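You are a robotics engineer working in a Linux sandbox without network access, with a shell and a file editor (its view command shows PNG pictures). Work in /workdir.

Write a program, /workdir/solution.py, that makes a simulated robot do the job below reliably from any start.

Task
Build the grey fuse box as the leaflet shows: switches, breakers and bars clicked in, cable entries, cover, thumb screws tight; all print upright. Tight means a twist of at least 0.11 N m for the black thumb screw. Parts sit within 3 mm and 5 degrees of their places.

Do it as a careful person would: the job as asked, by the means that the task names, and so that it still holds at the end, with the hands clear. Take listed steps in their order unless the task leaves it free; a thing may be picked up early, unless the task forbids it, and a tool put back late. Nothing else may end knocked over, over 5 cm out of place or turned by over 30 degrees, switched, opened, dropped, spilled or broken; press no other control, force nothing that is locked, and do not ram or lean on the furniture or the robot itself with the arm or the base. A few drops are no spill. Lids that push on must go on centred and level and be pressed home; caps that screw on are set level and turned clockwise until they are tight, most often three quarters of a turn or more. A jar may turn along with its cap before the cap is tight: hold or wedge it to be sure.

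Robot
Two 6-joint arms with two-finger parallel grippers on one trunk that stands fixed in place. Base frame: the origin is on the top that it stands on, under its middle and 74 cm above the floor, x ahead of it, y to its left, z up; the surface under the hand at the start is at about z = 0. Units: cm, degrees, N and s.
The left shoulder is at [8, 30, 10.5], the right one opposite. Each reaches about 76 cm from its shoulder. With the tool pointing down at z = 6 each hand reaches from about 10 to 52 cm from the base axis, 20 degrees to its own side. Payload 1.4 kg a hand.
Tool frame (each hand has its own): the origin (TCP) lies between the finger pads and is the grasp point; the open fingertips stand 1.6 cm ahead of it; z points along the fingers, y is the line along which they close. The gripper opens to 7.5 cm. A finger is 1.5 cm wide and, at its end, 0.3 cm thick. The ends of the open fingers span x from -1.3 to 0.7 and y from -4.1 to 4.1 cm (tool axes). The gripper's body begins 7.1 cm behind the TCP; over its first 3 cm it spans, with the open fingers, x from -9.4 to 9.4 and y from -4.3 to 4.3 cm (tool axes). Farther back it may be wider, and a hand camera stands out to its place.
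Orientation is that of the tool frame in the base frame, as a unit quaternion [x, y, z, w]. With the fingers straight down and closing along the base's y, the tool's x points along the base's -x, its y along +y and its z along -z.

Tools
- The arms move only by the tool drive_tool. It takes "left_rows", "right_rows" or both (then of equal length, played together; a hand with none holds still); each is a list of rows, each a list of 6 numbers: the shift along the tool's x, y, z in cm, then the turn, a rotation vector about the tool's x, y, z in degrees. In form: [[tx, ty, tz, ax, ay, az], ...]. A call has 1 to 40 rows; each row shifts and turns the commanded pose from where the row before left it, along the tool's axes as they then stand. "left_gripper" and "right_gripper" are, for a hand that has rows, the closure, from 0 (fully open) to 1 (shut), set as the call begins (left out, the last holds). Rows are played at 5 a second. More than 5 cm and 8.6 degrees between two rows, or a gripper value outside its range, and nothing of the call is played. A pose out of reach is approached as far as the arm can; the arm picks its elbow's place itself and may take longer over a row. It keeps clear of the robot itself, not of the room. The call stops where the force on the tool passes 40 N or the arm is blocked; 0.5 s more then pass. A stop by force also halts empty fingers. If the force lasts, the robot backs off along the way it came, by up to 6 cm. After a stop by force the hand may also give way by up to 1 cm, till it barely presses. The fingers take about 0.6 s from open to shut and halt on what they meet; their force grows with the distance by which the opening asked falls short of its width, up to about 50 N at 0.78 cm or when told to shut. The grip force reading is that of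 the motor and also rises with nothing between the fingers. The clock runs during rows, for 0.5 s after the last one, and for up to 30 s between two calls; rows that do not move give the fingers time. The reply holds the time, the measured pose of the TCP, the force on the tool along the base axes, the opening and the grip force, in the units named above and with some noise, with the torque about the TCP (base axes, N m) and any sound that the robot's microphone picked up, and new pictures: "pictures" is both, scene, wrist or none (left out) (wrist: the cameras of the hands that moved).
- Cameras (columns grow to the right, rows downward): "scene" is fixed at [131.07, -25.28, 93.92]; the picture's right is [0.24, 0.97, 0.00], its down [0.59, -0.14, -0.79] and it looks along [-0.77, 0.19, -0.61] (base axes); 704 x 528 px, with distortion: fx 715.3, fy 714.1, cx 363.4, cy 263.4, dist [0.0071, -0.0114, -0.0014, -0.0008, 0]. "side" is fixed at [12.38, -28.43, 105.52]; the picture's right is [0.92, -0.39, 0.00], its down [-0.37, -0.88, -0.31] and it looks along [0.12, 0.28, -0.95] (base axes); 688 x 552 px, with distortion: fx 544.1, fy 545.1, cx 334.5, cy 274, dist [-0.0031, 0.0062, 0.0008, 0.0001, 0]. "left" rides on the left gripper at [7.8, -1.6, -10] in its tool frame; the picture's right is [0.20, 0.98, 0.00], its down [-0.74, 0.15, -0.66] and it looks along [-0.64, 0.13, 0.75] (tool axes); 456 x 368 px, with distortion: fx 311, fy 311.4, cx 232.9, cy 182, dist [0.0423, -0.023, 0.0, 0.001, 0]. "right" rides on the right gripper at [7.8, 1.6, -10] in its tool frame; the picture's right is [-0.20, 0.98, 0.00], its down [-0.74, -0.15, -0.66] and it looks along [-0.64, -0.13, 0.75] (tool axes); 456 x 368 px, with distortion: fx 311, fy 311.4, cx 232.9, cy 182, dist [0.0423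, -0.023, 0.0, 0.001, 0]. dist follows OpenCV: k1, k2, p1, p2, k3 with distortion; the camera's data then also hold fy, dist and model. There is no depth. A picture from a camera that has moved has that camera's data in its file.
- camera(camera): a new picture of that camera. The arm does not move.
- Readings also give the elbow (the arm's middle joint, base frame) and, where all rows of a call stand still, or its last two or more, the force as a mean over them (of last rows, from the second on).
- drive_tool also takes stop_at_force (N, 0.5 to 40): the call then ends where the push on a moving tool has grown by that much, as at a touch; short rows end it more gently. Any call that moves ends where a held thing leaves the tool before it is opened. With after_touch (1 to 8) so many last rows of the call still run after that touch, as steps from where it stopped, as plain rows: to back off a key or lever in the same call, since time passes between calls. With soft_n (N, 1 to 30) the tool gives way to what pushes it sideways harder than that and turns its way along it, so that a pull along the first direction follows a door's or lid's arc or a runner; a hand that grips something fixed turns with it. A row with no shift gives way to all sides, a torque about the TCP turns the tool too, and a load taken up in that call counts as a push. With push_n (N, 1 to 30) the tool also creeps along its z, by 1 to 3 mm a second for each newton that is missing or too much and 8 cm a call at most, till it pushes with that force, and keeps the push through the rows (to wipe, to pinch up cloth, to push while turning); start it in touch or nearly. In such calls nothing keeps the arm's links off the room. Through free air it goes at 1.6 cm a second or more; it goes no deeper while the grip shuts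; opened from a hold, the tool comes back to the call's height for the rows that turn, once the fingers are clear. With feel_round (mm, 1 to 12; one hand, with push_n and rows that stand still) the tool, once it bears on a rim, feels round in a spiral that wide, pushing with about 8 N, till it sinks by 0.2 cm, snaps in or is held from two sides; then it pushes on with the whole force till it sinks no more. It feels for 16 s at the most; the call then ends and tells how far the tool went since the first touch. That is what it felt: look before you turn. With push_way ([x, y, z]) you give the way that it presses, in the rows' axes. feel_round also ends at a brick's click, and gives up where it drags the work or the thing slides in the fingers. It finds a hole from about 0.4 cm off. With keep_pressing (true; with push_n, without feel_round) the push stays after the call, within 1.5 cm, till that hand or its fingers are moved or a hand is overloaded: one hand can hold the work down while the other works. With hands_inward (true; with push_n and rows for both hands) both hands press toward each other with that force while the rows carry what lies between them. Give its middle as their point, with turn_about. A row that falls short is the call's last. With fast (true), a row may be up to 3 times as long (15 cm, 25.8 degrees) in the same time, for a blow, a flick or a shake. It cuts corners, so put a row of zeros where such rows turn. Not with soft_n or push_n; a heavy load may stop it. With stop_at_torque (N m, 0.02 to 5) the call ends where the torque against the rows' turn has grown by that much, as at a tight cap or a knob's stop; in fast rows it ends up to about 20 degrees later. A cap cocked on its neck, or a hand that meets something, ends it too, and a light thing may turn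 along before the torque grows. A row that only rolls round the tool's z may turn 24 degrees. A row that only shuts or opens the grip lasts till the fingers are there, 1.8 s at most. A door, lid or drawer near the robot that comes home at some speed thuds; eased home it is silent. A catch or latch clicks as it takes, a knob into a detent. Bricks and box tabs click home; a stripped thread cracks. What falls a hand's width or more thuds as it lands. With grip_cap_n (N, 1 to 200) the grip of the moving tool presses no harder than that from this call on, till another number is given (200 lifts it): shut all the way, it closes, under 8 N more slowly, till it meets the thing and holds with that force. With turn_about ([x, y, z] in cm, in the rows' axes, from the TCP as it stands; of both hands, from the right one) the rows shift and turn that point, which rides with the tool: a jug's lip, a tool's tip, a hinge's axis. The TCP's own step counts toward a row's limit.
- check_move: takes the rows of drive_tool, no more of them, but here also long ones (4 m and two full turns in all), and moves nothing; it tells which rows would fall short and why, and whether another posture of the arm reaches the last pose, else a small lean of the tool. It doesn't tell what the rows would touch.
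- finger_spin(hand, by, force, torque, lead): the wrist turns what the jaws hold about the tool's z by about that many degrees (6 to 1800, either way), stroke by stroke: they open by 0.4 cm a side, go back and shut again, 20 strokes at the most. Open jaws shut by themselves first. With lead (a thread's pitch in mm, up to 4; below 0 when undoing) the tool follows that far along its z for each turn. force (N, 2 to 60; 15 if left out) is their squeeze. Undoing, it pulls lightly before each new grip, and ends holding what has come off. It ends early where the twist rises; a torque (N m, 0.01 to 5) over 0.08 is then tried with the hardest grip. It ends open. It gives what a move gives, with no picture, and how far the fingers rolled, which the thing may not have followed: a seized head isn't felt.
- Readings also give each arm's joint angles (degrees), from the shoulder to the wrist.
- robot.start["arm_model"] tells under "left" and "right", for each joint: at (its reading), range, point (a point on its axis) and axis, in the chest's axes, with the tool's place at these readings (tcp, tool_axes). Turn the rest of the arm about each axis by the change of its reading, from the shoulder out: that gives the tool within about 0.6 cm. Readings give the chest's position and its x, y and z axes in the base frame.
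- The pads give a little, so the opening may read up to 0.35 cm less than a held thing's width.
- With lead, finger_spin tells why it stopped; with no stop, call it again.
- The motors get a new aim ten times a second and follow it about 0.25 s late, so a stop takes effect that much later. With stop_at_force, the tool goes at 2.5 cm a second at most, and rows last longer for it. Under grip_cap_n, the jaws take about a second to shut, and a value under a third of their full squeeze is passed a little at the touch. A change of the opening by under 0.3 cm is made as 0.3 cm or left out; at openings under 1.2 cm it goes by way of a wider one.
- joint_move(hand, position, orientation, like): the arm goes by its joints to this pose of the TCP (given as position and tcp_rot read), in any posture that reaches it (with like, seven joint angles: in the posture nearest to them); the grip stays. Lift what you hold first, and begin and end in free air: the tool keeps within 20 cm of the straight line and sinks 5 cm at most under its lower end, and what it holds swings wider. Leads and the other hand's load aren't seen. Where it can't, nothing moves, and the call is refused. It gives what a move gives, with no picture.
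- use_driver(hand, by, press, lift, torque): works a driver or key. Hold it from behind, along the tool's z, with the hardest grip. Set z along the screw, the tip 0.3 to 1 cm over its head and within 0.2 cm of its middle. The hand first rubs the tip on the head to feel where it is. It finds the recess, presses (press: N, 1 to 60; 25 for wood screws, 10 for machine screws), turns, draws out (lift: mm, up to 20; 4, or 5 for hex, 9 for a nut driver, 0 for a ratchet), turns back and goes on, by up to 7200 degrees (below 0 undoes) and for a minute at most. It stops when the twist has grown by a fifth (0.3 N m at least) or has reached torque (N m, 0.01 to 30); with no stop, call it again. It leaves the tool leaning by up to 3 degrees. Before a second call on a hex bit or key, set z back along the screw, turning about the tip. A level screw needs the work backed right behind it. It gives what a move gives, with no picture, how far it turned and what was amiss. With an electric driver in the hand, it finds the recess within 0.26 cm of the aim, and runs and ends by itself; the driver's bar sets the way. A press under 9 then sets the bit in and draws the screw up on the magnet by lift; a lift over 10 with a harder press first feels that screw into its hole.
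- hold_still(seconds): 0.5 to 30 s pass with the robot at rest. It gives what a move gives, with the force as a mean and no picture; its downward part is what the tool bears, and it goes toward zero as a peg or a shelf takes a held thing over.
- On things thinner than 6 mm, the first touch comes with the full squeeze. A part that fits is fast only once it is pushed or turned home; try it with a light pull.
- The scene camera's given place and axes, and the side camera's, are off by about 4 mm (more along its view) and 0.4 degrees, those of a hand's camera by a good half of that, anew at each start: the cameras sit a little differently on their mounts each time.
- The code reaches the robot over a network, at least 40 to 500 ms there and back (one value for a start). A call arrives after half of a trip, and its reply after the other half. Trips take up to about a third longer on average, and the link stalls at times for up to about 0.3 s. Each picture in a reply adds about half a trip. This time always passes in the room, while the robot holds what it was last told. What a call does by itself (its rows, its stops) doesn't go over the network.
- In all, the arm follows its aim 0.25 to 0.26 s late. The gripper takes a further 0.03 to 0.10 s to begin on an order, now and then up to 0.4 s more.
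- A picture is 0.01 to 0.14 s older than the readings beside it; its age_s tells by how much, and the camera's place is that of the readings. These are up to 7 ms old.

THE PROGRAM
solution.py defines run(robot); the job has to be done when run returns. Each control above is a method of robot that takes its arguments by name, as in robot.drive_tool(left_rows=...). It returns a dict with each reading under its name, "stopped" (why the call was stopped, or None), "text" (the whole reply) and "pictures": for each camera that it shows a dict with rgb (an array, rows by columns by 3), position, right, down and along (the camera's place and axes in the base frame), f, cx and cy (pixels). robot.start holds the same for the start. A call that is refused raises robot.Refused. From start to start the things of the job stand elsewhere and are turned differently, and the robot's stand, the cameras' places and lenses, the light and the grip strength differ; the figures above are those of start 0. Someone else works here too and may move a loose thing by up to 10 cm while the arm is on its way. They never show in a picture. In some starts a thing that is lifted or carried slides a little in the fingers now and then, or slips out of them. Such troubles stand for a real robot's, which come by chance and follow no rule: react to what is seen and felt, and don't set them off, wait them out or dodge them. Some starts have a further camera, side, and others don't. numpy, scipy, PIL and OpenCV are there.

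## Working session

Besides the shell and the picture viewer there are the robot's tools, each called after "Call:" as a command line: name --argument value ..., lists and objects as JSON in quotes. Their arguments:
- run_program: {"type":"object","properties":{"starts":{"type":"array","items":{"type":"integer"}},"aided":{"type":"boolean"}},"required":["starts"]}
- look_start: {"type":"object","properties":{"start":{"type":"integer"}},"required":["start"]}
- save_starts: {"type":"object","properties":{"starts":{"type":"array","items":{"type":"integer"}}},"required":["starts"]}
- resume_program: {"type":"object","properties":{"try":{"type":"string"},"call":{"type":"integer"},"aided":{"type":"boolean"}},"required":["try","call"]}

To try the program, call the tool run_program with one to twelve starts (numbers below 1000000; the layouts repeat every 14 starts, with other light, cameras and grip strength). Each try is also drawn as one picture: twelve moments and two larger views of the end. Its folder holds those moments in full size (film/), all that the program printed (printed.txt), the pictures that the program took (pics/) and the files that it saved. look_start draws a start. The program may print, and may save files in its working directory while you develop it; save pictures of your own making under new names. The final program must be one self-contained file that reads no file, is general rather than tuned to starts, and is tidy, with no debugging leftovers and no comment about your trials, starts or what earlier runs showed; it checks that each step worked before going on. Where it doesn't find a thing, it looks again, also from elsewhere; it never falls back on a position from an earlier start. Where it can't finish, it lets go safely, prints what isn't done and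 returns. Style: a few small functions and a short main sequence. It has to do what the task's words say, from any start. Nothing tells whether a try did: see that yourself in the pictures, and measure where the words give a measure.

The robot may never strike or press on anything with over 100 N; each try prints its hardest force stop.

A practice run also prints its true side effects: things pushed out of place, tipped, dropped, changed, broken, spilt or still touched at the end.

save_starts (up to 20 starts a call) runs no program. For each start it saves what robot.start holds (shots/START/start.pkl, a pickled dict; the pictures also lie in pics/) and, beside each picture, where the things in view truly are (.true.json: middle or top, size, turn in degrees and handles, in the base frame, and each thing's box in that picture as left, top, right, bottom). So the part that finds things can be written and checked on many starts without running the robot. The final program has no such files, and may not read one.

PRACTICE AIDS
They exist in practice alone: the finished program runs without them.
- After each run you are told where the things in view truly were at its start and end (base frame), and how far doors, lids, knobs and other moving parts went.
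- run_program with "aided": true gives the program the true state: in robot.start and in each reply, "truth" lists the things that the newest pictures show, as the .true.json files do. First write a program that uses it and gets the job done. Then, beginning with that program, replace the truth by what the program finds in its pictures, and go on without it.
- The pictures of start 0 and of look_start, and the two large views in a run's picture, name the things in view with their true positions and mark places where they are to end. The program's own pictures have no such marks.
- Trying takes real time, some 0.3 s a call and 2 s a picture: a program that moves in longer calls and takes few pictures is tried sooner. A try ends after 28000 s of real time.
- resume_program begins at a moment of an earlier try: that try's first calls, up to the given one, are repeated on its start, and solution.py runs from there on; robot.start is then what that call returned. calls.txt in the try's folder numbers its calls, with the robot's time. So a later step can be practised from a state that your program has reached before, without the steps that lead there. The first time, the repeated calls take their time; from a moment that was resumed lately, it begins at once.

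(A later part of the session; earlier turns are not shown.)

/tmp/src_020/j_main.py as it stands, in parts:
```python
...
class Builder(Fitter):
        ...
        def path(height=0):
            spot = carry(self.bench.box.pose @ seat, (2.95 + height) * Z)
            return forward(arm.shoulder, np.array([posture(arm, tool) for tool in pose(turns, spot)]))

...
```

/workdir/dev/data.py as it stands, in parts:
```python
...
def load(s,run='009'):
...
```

View /workdir/v/m.png

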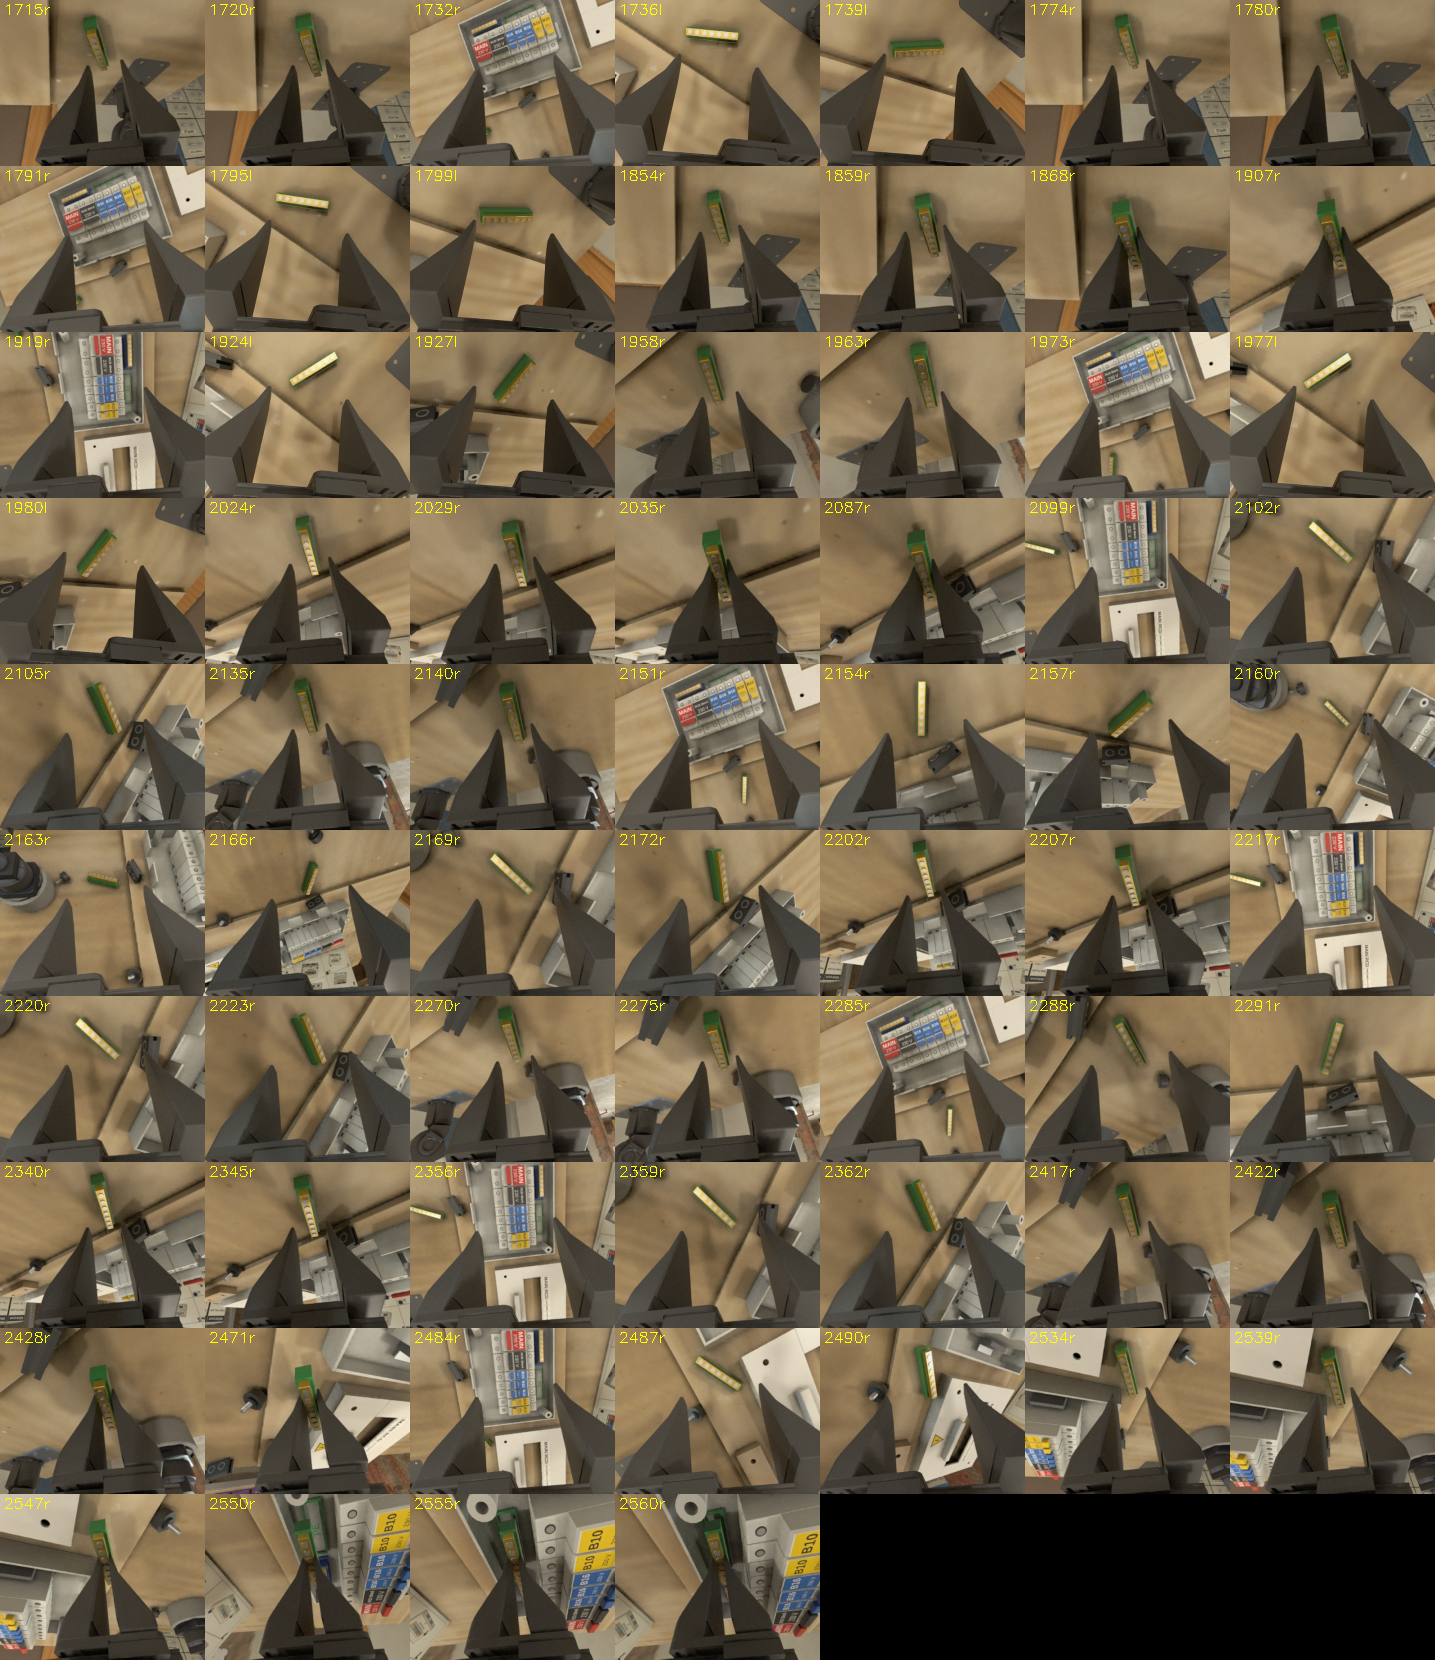

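Call:
run_program --starts '[408,409,410,411,412,413]'

```text
start 408: the program ran to its end; ended at 2320 s after 2274 calls; force stops 0; side effects: none; picture: runs/039_start408/film.png
truly, at the start (base frame, cm): black cable entry middle [18.5, 1.6, 1.4], turned 136.0 degrees; black cable entry middle [19.8, -28.9, 1.4], turned 60.0 degrees; white fuse box cover middle [45.0, -27.1, 3.2], turned 92.0 degrees; red main switch middle [41.5, 23.6, 5.0], turned -90.0 degrees; black trip switch middle [38.2, 17.9, 3.0], turned 118.0 degrees; blue circuit breaker middle [28.5, 15.6, 5.0], turned -90.0 degrees; blue circuit breaker middle [28.5, 25.2, 5.0], turned -90.0 degrees; blue circuit breaker middle [28.5, 30.0, 5.0], turned -90.0 degrees; yellow circuit breaker middle [28.5, 20.4, 5.0], turned -90.0 degrees; yellow circuit breaker middle [28.5, 34.8, 5.0], turned -90.0 degrees; blue neutral bar middle [51.3, 29.4, 0.7], turned 90.0 degrees; green earth bar middle [39.5, 34.6, 1.9], turned -33.0 degrees; black thumb screw middle [17.3, -15.7, 1.3], turned -33.0 degrees; black thumb screw middle [19.6, -17.3, 1.3], turned 158.0 degrees; grey fuse box middle [36.0, 0.0, 4.2], turned -90.0 degrees; fuse box kit board middle [36.0, 0.0, 1.5], turned -90.0 degrees
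truly, at the end (base frame, cm): black cable entry middle [26.7, 4.3, 3.4], turned 90.0 degrees; black cable entry middle [26.7, -3.9, 3.4], turned 90.0 degrees; white fuse box cover middle [36.1, 0.2, 6.9], turned -90.0 degrees; red main switch middle [36.1, 6.5, 5.7], turned -90.0 degrees; black trip switch middle [36.1, 2.9, 5.7], turned -90.0 degrees; blue circuit breaker middle [36.2, 0.2, 5.7], turned -90.0 degrees; blue circuit breaker middle [36.1, -1.6, 5.7], turned -90.0 degrees; blue circuit breaker middle [36.1, -3.4, 5.7], turned -90.0 degrees; yellow circuit breaker middle [36.1, -5.2, 5.7], turned -90.0 degrees; yellow circuit breaker middle [36.1, -7.0, 5.7], turned -90.0 degrees; blue neutral bar middle [42.8, 6.0, 2.9], turned 89.0 degrees; green earth bar middle [42.8, -2.6, 2.9], turned -90.0 degrees; black thumb screw middle [43.1, -9.3, 7.5], turned 21.0 degrees; black thumb screw middle [29.1, 9.7, 7.5], turned -47.0 degrees; fuse box kit board middle [36.0, 0.0, 1.5], turned -90.0 degrees; grey fuse box middle [36.1, 0.2, 4.2], turned -90.0 degrees
truly, parts that move: white mailer tuck flap turns from 90 (shut) to 0 (open) degrees: -0 at the start, -0 to -0 on the way, -0 at the end
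Done: switch mounted
Trouble: the switch does not go in
Done: switch mounted
Done: breaker mounted
Done: breaker mounted
Done: breaker mounted
Done: breaker mounted
Done: breaker mounted
Done: neutral bar mounted
Done: earth bar mounted
Done: cable entry mounted
Done: cable entry mounted
Done: cover mounted
Done: thumb screw mounted
Done: thumb screw mounted
Done: thumb screw tight
Done: thumb screw tight

start 409: the program ran to its end; ended at 3056 s after 2520 calls; force stops 0; side effects: none; picture: runs/039_start409/film.png
truly, at the start (base frame, cm): black cable entry middle [13.3, -24.9, 1.4], turned -87.0 degrees; black cable entry middle [11.6, 12.5, 1.4], turned -116.0 degrees; white fuse box cover middle [34.5, -21.0, 3.3], turned -90.0 degrees; red main switch middle [36.5, 28.6, 5.0], turned -90.0 degrees; black trip switch middle [36.5, 21.6, 5.0], turned -90.0 degrees; blue circuit breaker middle [23.5, 20.6, 5.0], turned -90.0 degrees; blue circuit breaker middle [23.5, 30.2, 5.0], turned -90.0 degrees; blue circuit breaker middle [23.5, 35.0, 5.0], turned -90.0 degrees; yellow circuit breaker middle [23.5, 25.4, 5.0], turned -90.0 degrees; yellow circuit breaker middle [23.5, 39.8, 5.0], turned -90.0 degrees; blue neutral bar middle [44.8, 36.1, 1.9], turned 54.0 degrees; green earth bar middle [34.8, 42.8, 1.9], turned 168.0 degrees; black thumb screw middle [15.3, -19.6, 1.6], turned -9.0 degrees; black thumb screw middle [13.3, 0.1, 0.9], turned -32.0 degrees; grey fuse box middle [31.0, 5.0, 4.2], turned -90.0 degrees; fuse box kit board middle [31.0, 5.0, 1.5], turned -90.0 degrees
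truly, at the end (base frame, cm): black cable entry middle [21.6, 9.1, 3.4], turned 90.0 degrees; black cable entry middle [21.6, 1.1, 3.4], turned -90.0 degrees; white fuse box cover middle [31.1, 5.0, 6.9], turned -90.0 degrees; red main switch middle [31.0, 11.4, 5.7], turned -90.0 degrees; black trip switch middle [31.0, 7.8, 5.7], turned -90.0 degrees; blue circuit breaker middle [31.0, 3.3, 5.8], turned -90.0 degrees; blue circuit breaker middle [31.0, 1.5, 5.7], turned -90.0 degrees; blue circuit breaker middle [31.0, 5.1, 5.7], turned -90.0 degrees; yellow circuit breaker middle [31.0, -0.3, 5.7], turned -90.0 degrees; yellow circuit breaker middle [31.0, -2.1, 5.7], turned -90.0 degrees; blue neutral bar middle [37.7, 10.9, 2.9], turned -90.0 degrees; green earth bar middle [37.7, 2.3, 2.9], turned -90.0 degrees; black thumb screw middle [38.0, -4.4, 7.5], turned -147.0 degrees; black thumb screw middle [24.0, 14.5, 7.5], turned 146.0 degrees; grey fuse box middle [31.0, 5.1, 4.2], turned -90.0 degrees; fuse box kit board middle [31.0, 5.0, 1.5], turned -90.0 degrees
Done: switch mounted
Done: switch mounted
Done: breaker mounted
Done: breaker mounted
Done: breaker mounted
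Done: breaker mounted
Trouble: the breaker does not go in
Done: breaker mounted
Done: neutral bar mounted
Done: earth bar mounted
Trouble: the hand is too near the robot's body
Done: cable entry mounted
Trouble: the hand is too near the robot's body
Trouble: the hand is too near the robot's body
Done: cable entry mounted
Done: cover mounted
Done: thumb screw mounted
Done: thumb screw mounted
Done: thumb screw tight
Done: thumb screw tight

start 410: the program ran to its end; ended at 2243 s after 1948 calls; force stops 1, the hardest at 46 N; side effects: none; picture: runs/039_start410/film.png
truly, at the start (base frame, cm): black cable entry middle [16.5, -11.6, 1.4], turned -12.0 degrees; black cable entry middle [19.2, -5.7, 1.4], turned 122.0 degrees; white fuse box cover middle [41.2, -25.4, 3.3], turned 85.0 degrees; red main switch middle [41.5, 23.6, 5.0], turned -90.0 degrees; black trip switch middle [39.4, 17.2, 3.0], turned -99.0 degrees; blue circuit breaker middle [28.5, 15.6, 5.0], turned -90.0 degrees; blue circuit breaker middle [28.5, 25.2, 5.0], turned -90.0 degrees; blue circuit breaker middle [28.5, 30.0, 5.0], turned -90.0 degrees; yellow circuit breaker middle [28.5, 20.4, 5.0], turned -90.0 degrees; yellow circuit breaker middle [28.5, 34.8, 5.0], turned -90.0 degrees; blue neutral bar middle [41.5, 29.6, 2.5], turned 0.0 degrees; green earth bar middle [40.4, 33.7, 1.9], turned -155.0 degrees; black thumb screw middle [20.3, -26.7, 1.6], turned 178.0 degrees; black thumb screw middle [15.1, -32.6, 0.9], turned 55.0 degrees; grey fuse box middle [36.0, 0.0, 4.2], turned -90.0 degrees; fuse box kit board middle [36.0, 0.0, 1.5], turned -90.0 degrees
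truly, at the end (base frame, cm): black cable entry middle [26.5, 4.1, 3.4], turned 90.0 degrees; black cable entry middle [26.6, -4.0, 3.4], turned 89.0 degrees; white fuse box cover middle [35.9, 0.0, 6.9], turned -91.0 degrees; red main switch middle [36.0, 6.3, 5.7], turned -90.0 degrees; black trip switch middle [35.9, 2.7, 5.7], turned -90.0 degrees; blue circuit breaker middle [35.9, 0.0, 5.7], turned -90.0 degrees; blue circuit breaker middle [35.9, -1.8, 5.7], turned -90.0 degrees; blue circuit breaker middle [35.9, -3.6, 5.7], turned -90.0 degrees; yellow circuit breaker middle [35.9, -5.4, 5.7], turned -90.0 degrees; yellow circuit breaker middle [35.9, -7.2, 5.7], turned -90.0 degrees; blue neutral bar middle [42.7, 5.8, 2.9], turned -90.0 degrees; green earth bar middle [42.6, -2.8, 2.9], turned 90.0 degrees; black thumb screw middle [29.0, 9.5, 7.5], turned -164.0 degrees; black thumb screw middle [42.9, -9.5, 7.5], turned -174.0 degrees; grey fuse box middle [35.9, 0.0, 4.2], turned -90.0 degrees; fuse box kit board middle [36.0, 0.0, 1.5], turned -90.0 degrees
Done: switch mounted
Done: switch mounted
Done: breaker mounted
Done: breaker mounted
Done: breaker mounted
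Done: breaker mounted
Done: breaker mounted
Done: neutral bar mounted
Done: earth bar mounted
Done: cable entry mounted
Done: cable entry mounted
Trouble: the cover is not rightly in the fingers
Done: cover mounted
Done: thumb screw mounted
Trouble: the fingers met something beside the thumb screw
Trouble: the fingers met something beside the thumb screw
Done: thumb screw mounted
Done: thumb screw tight
Done: thumb screw tight

start 411: the program ran to its end; ended at 1969 s after 2002 calls; force stops 0; side effects: none; picture: runs/039_start411/film.png
truly, at the start (base frame, cm): black cable entry middle [20.1, 8.5, 0.7], turned -97.0 degrees; black cable entry middle [19.4, -30.3, 1.4], turned -55.0 degrees; white fuse box cover middle [41.5, -26.1, 3.3], turned -168.0 degrees; red main switch middle [41.5, 23.6, 5.0], turned -90.0 degrees; black trip switch middle [41.5, 16.6, 5.0], turned -90.0 degrees; blue circuit breaker middle [28.5, 15.6, 5.0], turned -90.0 degrees; blue circuit breaker middle [28.5, 25.2, 5.0], turned -90.0 degrees; blue circuit breaker middle [28.5, 30.0, 5.0], turned -90.0 degrees; yellow circuit breaker middle [28.5, 20.4, 5.0], turned -90.0 degrees; yellow circuit breaker middle [28.5, 34.8, 5.0], turned -90.0 degrees; blue neutral bar middle [48.0, 26.4, 1.9], turned 86.0 degrees; green earth bar middle [38.8, 36.5, 1.9], turned -38.0 degrees; black thumb screw middle [24.4, -24.7, 2.5], turned 125.0 degrees; black thumb screw middle [19.7, -2.8, 1.3], turned 39.0 degrees; grey fuse box middle [36.0, 0.0, 4.2], turned -90.0 degrees; fuse box kit board middle [36.0, 0.0, 1.5], turned -90.0 degrees
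truly, at the end (base frame, cm): black cable entry middle [26.6, 4.2, 3.4], turned 90.0 degrees; black cable entry middle [26.7, -4.0, 3.4], turned 90.0 degrees; white fuse box cover middle [36.0, 0.2, 6.9], turned -90.0 degrees; red main switch middle [36.0, 6.4, 5.7], turned -90.0 degrees; black trip switch middle [36.0, 2.8, 5.7], turned -90.0 degrees; blue circuit breaker middle [36.0, -1.7, 5.7], turned -90.0 degrees; blue circuit breaker middle [36.0, 0.1, 5.7], turned -90.0 degrees; blue circuit breaker middle [36.0, -3.5, 5.7], turned -90.0 degrees; yellow circuit breaker middle [36.0, -5.3, 5.7], turned -90.0 degrees; yellow circuit breaker middle [35.9, -7.1, 5.7], turned -90.0 degrees; blue neutral bar middle [42.7, 5.9, 2.9], turned 89.0 degrees; green earth bar middle [42.7, -2.7, 2.9], turned -90.0 degrees; black thumb screw middle [29.0, 9.6, 7.5], turned -128.0 degrees; black thumb screw middle [43.0, -9.4, 7.5], turned 159.0 degrees; fuse box kit board middle [36.0, 0.0, 1.5], turned -90.0 degrees; grey fuse box middle [36.0, 0.1, 4.2], turned -90.0 degrees
truly, parts that move: white mailer tuck flap turns from 90 (shut) to 0 (open) degrees: -0 at the start, -0 to -0 on the way, -0 at the end
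Done: switch mounted
Done: switch mounted
Done: breaker mounted
Done: breaker mounted
Done: breaker mounted
Done: breaker mounted
Done: breaker mounted
Done: neutral bar mounted
Done: earth bar mounted
Done: cable entry mounted
Done: cable entry mounted
Done: cover mounted
Done: thumb screw mounted
Done: thumb screw mounted
Done: thumb screw tight
Done: thumb screw tight

start 412: the program ran to its end; ended at 1726 s after 1875 calls; force stops 0; side effects: none; picture: runs/039_start412/film.png
truly, at the start (base frame, cm): black cable entry middle [17.9, 0.9, 1.4], turned 109.0 degrees; black cable entry middle [22.5, -13.9, 2.6], turned 157.0 degrees; white fuse box cover middle [41.9, -28.6, 3.3], turned -176.0 degrees; red main switch middle [41.5, 23.6, 5.0], turned -90.0 degrees; black trip switch middle [41.5, 16.6, 5.0], turned -90.0 degrees; blue circuit breaker middle [28.5, 15.6, 5.0], turned -90.0 degrees; blue circuit breaker middle [28.5, 25.2, 5.0], turned -90.0 degrees; blue circuit breaker middle [28.5, 30.0, 5.0], turned -90.0 degrees; yellow circuit breaker middle [28.5, 20.4, 5.0], turned -90.0 degrees; yellow circuit breaker middle [28.5, 34.8, 5.0], turned -90.0 degrees; blue neutral bar middle [38.8, 30.0, 1.9], turned 28.0 degrees; green earth bar middle [46.8, 35.9, 1.9], turned 133.0 degrees; black thumb screw middle [17.9, -33.2, 0.9], turned 168.0 degrees; black thumb screw middle [16.8, -14.4, 1.3], turned 152.0 degrees; grey fuse box middle [36.0, 0.0, 4.2], turned -90.0 degrees; fuse box kit board middle [36.0, 0.0, 1.5], turned -90.0 degrees
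truly, at the end (base frame, cm): black cable entry middle [26.6, 4.1, 3.4], turned 90.0 degrees; black cable entry middle [26.6, -4.0, 3.4], turned -90.0 degrees; white fuse box cover middle [36.0, 0.1, 6.9], turned -90.0 degrees; red main switch middle [36.0, 6.4, 5.7], turned -90.0 degrees; black trip switch middle [36.0, 2.8, 5.7], turned -90.0 degrees; blue circuit breaker middle [36.0, 0.1, 5.7], turned -90.0 degrees; blue circuit breaker middle [36.0, -1.7, 5.7], turned -90.0 degrees; blue circuit breaker middle [36.0, -3.5, 5.7], turned -90.0 degrees; yellow circuit breaker middle [36.1, -7.1, 5.7], turned -90.0 degrees; yellow circuit breaker middle [36.0, -5.3, 5.7], turned -90.0 degrees; blue neutral bar middle [42.7, 5.8, 2.9], turned 89.0 degrees; green earth bar middle [42.7, -2.8, 2.9], turned -90.0 degrees; black thumb screw middle [29.0, 9.6, 7.5], turned -165.0 degrees; black thumb screw middle [43.0, -9.5, 7.5], turned -43.0 degrees; fuse box kit board middle [36.0, 0.0, 1.5], turned -90.0 degrees; grey fuse box middle [36.0, 0.1, 4.2], turned -90.0 degrees
Done: switch mounted
Trouble: a part slipped from the fingers
Done: switch mounted
Done: breaker mounted
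Done: breaker mounted
Done: breaker mounted
Done: breaker mounted
Done: breaker mounted
Done: neutral bar mounted
Trouble: the earth bar is not rightly in the fingers
Done: earth bar mounted
Done: cable entry mounted
Done: cable entry mounted
Done: cover mounted
Done: thumb screw mounted
Done: thumb screw mounted
Done: thumb screw tight
Done: thumb screw tight

start 413: the program ran to its end; ended at 2236 s after 2143 calls; force stops 2, the hardest at 53 N; side effects: none; picture: runs/039_start413/film.png
truly, at the start (base frame, cm): black cable entry middle [20.4, -12.2, 2.0], turned -131.0 degrees; black cable entry middle [22.3, 2.8, 2.6], turned 41.0 degrees; white fuse box cover middle [39.5, -26.0, 3.3], turned -90.0 degrees; red main switch middle [51.7, 26.0, 2.6], turned 0.0 degrees; black trip switch middle [38.3, 16.9, 3.0], turned 114.0 degrees; blue circuit breaker middle [28.5, 15.6, 5.0], turned -90.0 degrees; blue circuit breaker middle [28.5, 25.2, 5.0], turned -90.0 degrees; blue circuit breaker middle [28.5, 30.0, 5.0], turned -90.0 degrees; yellow circuit breaker middle [28.5, 20.4, 5.0], turned -90.0 degrees; yellow circuit breaker middle [28.5, 34.8, 5.0], turned -90.0 degrees; blue neutral bar middle [39.1, 29.8, 1.9], turned 168.0 degrees; green earth bar middle [47.8, 35.5, 1.9], turned -164.0 degrees; black thumb screw middle [25.0, -24.8, 2.5], turned 48.0 degrees; black thumb screw middle [21.8, -19.9, 1.5], turned -170.0 degrees; fuse box leaflet middle [62.9, -9.1, 13.3], turned -88.0 degrees; grey fuse box middle [36.0, 0.0, 4.2], turned -90.0 degrees
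truly, at the end (base frame, cm): black cable entry middle [26.6, -3.7, 3.4], turned 90.0 degrees; black cable entry middle [26.5, 4.3, 3.4], turned 91.0 degrees; white fuse box cover middle [36.1, 0.3, 6.9], turned -90.0 degrees; red main switch middle [35.9, 6.5, 5.7], turned -90.0 degrees; black trip switch middle [35.9, 2.9, 5.7], turned -90.0 degrees; blue circuit breaker middle [36.0, 0.2, 5.7], turned -90.0 degrees; blue circuit breaker middle [36.0, -1.6, 5.7], turned -90.0 degrees; blue circuit breaker middle [36.0, -3.4, 5.7], turned -90.0 degrees; yellow circuit breaker middle [36.0, -5.2, 5.7], turned -90.0 degrees; yellow circuit breaker middle [36.0, -7.0, 5.7], turned -90.0 degrees; blue neutral bar middle [42.6, 6.0, 2.9], turned 89.0 degrees; green earth bar middle [42.7, -2.6, 2.9], turned 90.0 degrees; black thumb screw middle [43.0, -9.3, 7.5], turned 155.0 degrees; black thumb screw middle [28.9, 9.7, 7.5], turned -132.0 degrees; grey fuse box middle [35.9, 0.2, 4.2], turned -90.0 degrees; fuse box kit board middle [36.0, 0.0, 1.5], turned -90.0 degrees
Done: switch mounted
Done: switch mounted
Done: breaker mounted
Done: breaker mounted
Done: breaker mounted
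Done: breaker mounted
Done: breaker mounted
Done: neutral bar mounted
Done: earth bar mounted
Done: cable entry mounted
Done: cable entry mounted
Done: cover mounted
Done: thumb screw mounted
Done: thumb screw mounted
Done: thumb screw tight
Done: thumb screw tight
```

```bash
cd /workdir; cat dev/ent.py; ls runs/039_start413/film | head -20
```

```text
"""ent.py run_start[:boxx:boxy] ... : steep close pictures of the two entry seats"""
import cv2,json,glob,numpy as np,os,sys
rows=[]
for a in sys.argv[1:]:
    r,*b=a.split(':'); bx,by=map(float,b) if b else (36,0); row=[]
    for y in(4,-4):
        spot=np.array([bx-9.35,by+y,4.8]); C=[]
        for f in sorted(glob.glob('/workdir/runs/%s/pics/*t.png'%r.replace('_','_start')),key=lambda f:int(os.path.basename(f).split('_')[0])):
            J=json.load(open(f[:-4]+'.json')); d=spot-J['position']; l=[d@J[k] for k in('right','down','along')]
            if np.linalg.norm(d)<17 and np.hypot(*(np.array(J['position'])+13.5*np.array(J['along'])-spot)[:2])<3 and -d[2]/np.linalg.norm(d)>.5: C.append(f)
        for f in C[-2:]+[None]*(2-len(C[-2:])):
            c=np.zeros((240,320,3),np.uint8)
            if f: c=cv2.resize(cv2.imread(f)[60:225,110:330],(320,240),interpolation=cv2.INTER_CUBIC); c=np.uint8(255*(c/255)**.5); cv2.putText(c,r+':'+os.path.basename(f)[:-4],(3,14),0,.5,(0,0,255),1)
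            row.append(c)
    rows.append(np.hstack(row))
cv2.imwrite('/workdir/v/m.png',np.vstack(rows))
00_0s.png
01_49s.png
02_126s.png
03_204s.png
04_321s.png
05_495s.png
06_804s.png
07_993s.png
08_1225s.png
09_1508s.png
10_1860s.png
11_2236s.png
```

```bash
cd /workdir; dev/py - <<'E'
import cv2,json,glob,numpy as np,os
ims=[]
for d in sorted(glob.glob('runs/03[89]_*')):
    s=int(d[-3:]); box=np.array([31,5,6.3]) if s in(405,409) else np.array([36,0,6.3])
    fs=sorted(glob.glob(d+'/pics/*t.png'),key=lambda f:int(os.path.basename(f).split('_')[0]))
    for f in fs[::-1]:
        J=json.load(open(f[:-4]+'.json'))
        if J['position'][2]>28: break
    g=np.dstack(np.meshgrid(np.linspace(13,-13,360),np.linspace(11.5,-11.5,318))[::-1]+(np.zeros((318,360)),))+box-J['position']
    l=np.stack([g@J[k] for k in('right','down','along')],-1); u=l[...,:2]/l[...,2:]; r2=(u**2).sum(-1,keepdims=True); u=u*(1+J['dist'][0]*r2+J['dist'][1]*r2**2)
    im=cv2.remap(cv2.imread(f),np.float32(u*(J['f'],J['fy'])+(J['cx'],J['cy'])),None,cv2.INTER_CUBIC); cv2.putText(im,str(s),(3,16),0,.6,(0,0,255),2); ims.append(im)
ims+=[0*ims[0]]*2
cv2.imwrite('v/top.png',np.vstack([np.hstack(ims[i:i+4]) for i in(0,4,8)]))
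E
dev/py dev/ent.py 038_404 038_405:31:5 038_406 038_407 039_408; cp v/m.png v/e1.png; dev/py dev/ent.py 039_409:31:5 039_410 039_411 039_412 039_413; cp v/m.png v/e2.png
```

```text
(no output)
```

View /workdir/v/top.png

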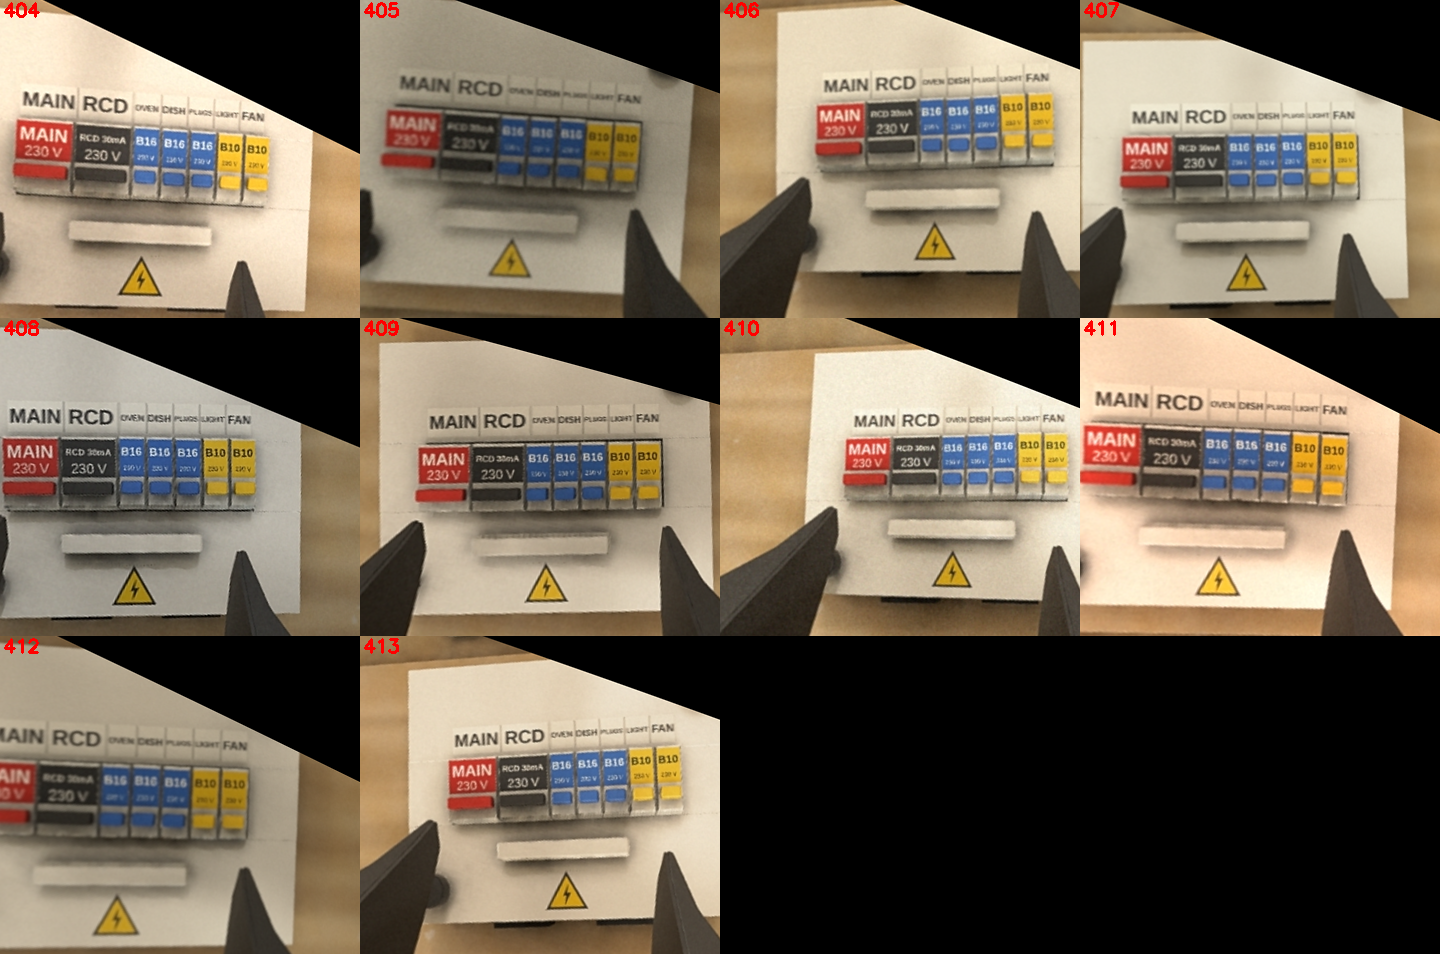

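View /workdir/v/e1.png

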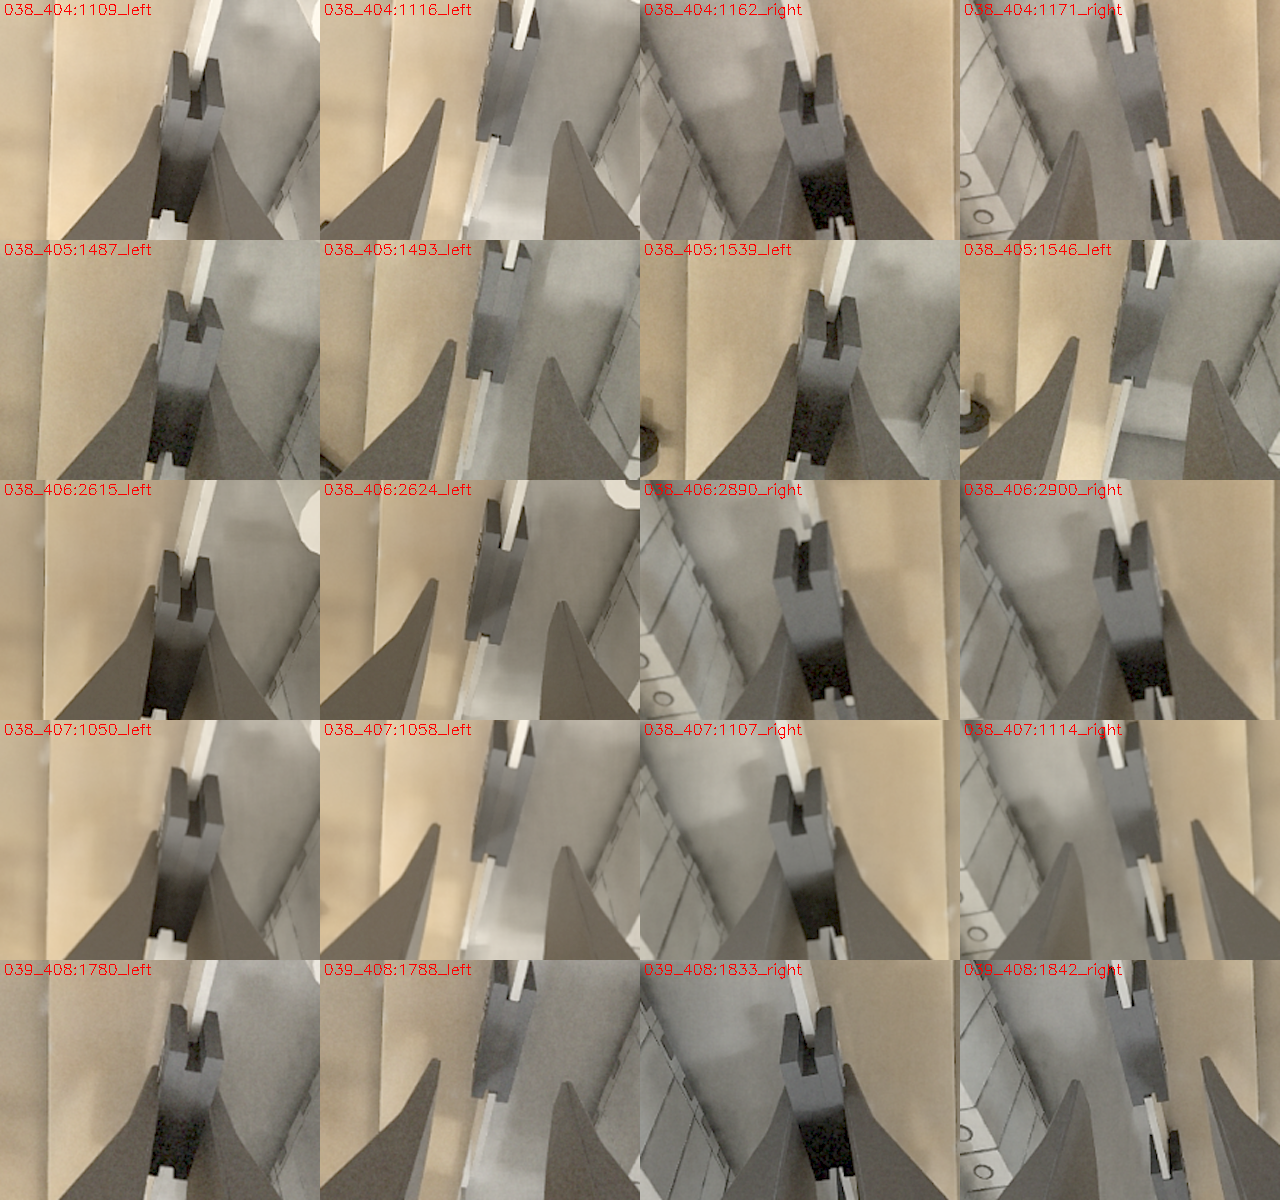

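View /workdir/v/e2.png

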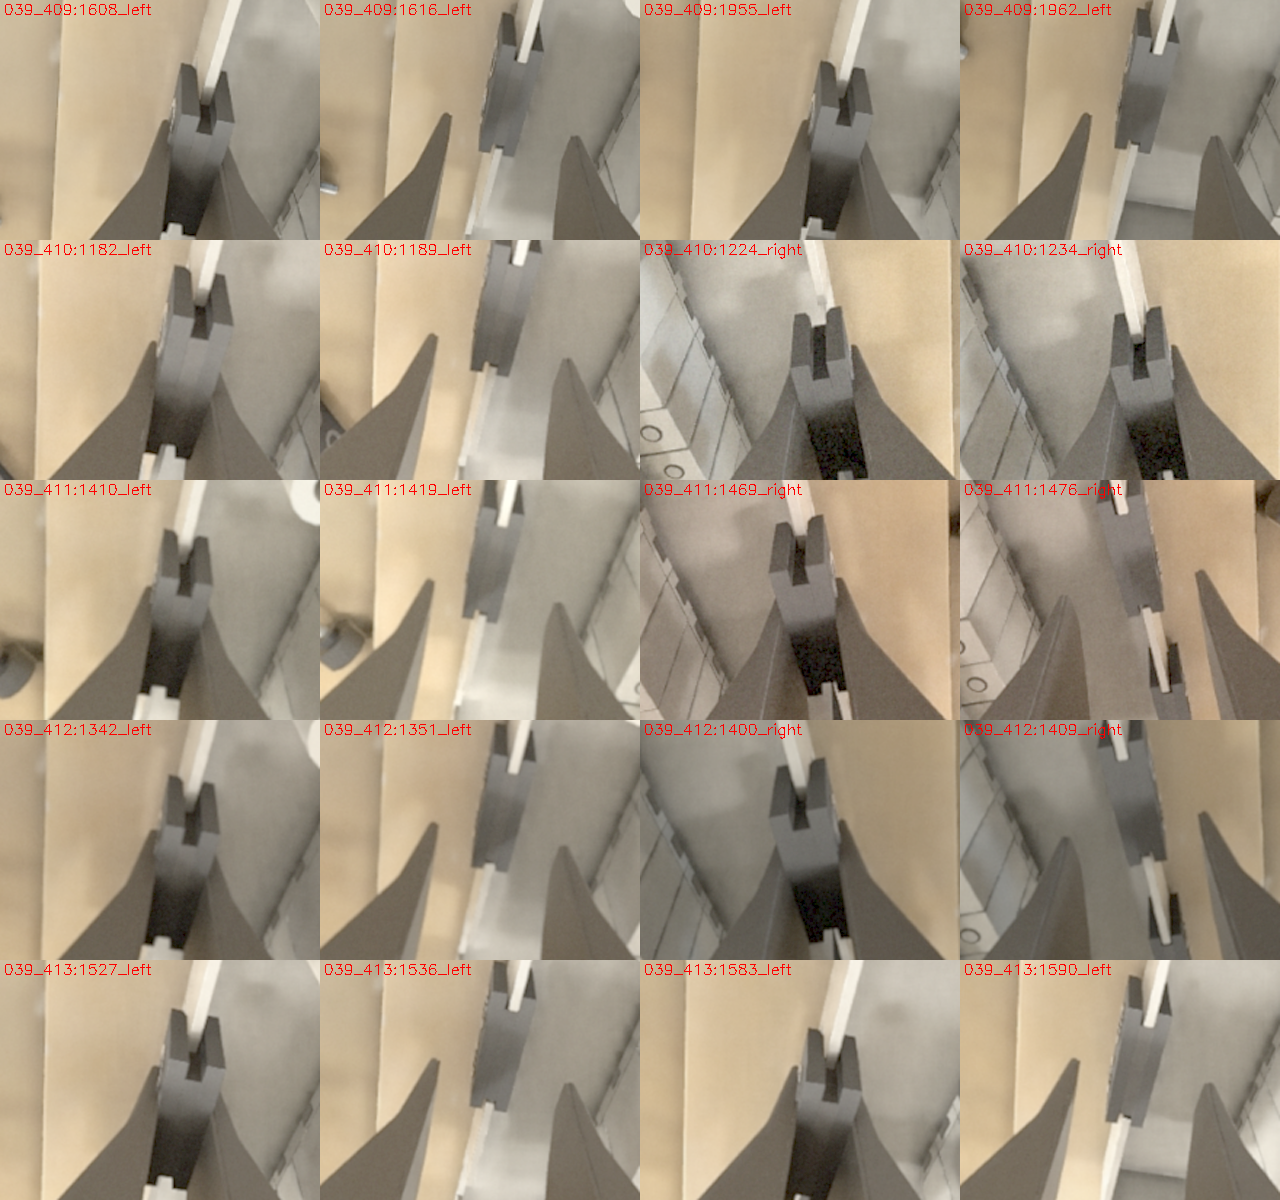

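```bash
cd /workdir; for d in runs/03[89]_*; do cmp solution.py $d/solution.py && echo "$d same"; done; grep -n "DEBUG\|open(\|pickle\|imwrite\|imread\|truth\|sys\.\|/workdir" solution.py; echo "-- prints"; grep -n "print(" solution.py; echo "-- comments"; grep -n "#" solution.py | cut -c1-170; echo "-- imports"; grep -n "^import\|^from" solution.py; echo "-- troubles"; cat runs/03[89]_*/printed.txt | grep -v "^Done" | sort | uniq -c | sort -rn; grep -c slipped runs/03[89]_*/printed.txt | grep -v ":0"; sed -n '/^def run/,$p' solution.py
```

```text
runs/038_start404 same
runs/038_start405 same
runs/038_start406 same
runs/038_start407 same
runs/039_start408 same
runs/039_start409 same
runs/039_start410 same
runs/039_start411 same
runs/039_start412 same
runs/039_start413 same
-- prints
1267:                print("Looking again:", trouble)
1545:            print("Trouble:", trouble)
1646:                print("Trouble:", trouble)
1657:                print("Trouble:", trouble)
1674:            print("Done:", name)
1677:        print(f"Gave up: {trouble}. Not done: {', '.join(name for name, *_ in left)}.")
-- comments
25:# ---------------------------------------------------------------- poses and arm geometry
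33:STIFFNESS = np.radians([8000, 8000, 8000, 1000, 1000, 1000])  # N cm per degree
113:# ---------------------------------------------------------------- solid models
190:# ---------------------------------------------------------------- fitting models to pictures
405:# ---------------------------------------------------------------- the kit
406:# Every model has its origin in the middle of its underside; print reads along +x with +y up.
531:# ---------------------------------------------------------------- keeping clear
681:# ---------------------------------------------------------------- arms
824:# ---------------------------------------------------------------- what lies on the bench
1108:# ---------------------------------------------------------------- planning grips
1230:# ---------------------------------------------------------------- looking about
1358:# ---------------------------------------------------------------- handling parts
1559:SCREW_LEVEL, MOUTH = 5.35, 0.95  # the start of a post's thread, and the way from there up to the top of the cover
1567:# ---------------------------------------------------------------- thumb screws and the whole job
1570:THREAD, THREAD_TURN = 0.55, 2200  # a screw's way down, and the turn that it takes
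1571:SNUG, TIGHT = 0.12, 0.25  # N m
-- imports
6:import contextlib
7:import enum
8:import functools
9:import itertools
10:from types import SimpleNamespace
12:import cv2
13:import numpy as np
14:from scipy.linalg import block_diag
15:from scipy.optimize import least_squares
16:from scipy.sparse import coo_matrix, csgraph
17:from scipy.spatial import ConvexHull
18:from scipy.spatial.transform import Rotation
-- troubles
      9 Trouble: the earth bar is not rightly in the fingers
      4 Trouble: the hand is too near the robot's body
      4 Trouble: the fingers met something beside the thumb screw
      4 Trouble: a part slipped from the fingers
      2 Trouble: the breaker does not go in
      1 Trouble: the switch does not go in
      1 Trouble: the screw does not lie in the fingers as it seemed
      1 Trouble: the neutral bar does not go in
      1 Trouble: the fuse box is not where it was
      1 Trouble: the fingers met something beside the earth bar
      1 Trouble: the cover is not rightly in the fingers
      1 Trouble: no way to take the earth bar to its place
runs/038_start405/printed.txt:2
runs/038_start407/printed.txt:1
runs/039_start412/printed.txt:1
def run(robot):
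    builder = Builder(robot)
    left = [(f"{step[0].name} mounted", builder.build, step) for step in STEPS] + [("thumb screw tight", builder.tighten, [post]) for post in POSTS[::-1]]
    try:
        builder.explore()
        while left:
            name, step, arguments = left[0]
            step(*arguments)
            print("Done:", name)
            del left[0]
    except builder.mishaps as trouble:
        print(f"Gave up: {trouble}. Not done: {', '.join(name for name, *_ in left)}.")
    if builder.bench:
        builder.rest()
```

```bash
cd /workdir && cmp solution.py dev/solution_038.py && echo identical && python3 -m py_compile solution.py && echo compiles && wc -l solution.py
```

```text
identical
compiles
1679 solution.py
```

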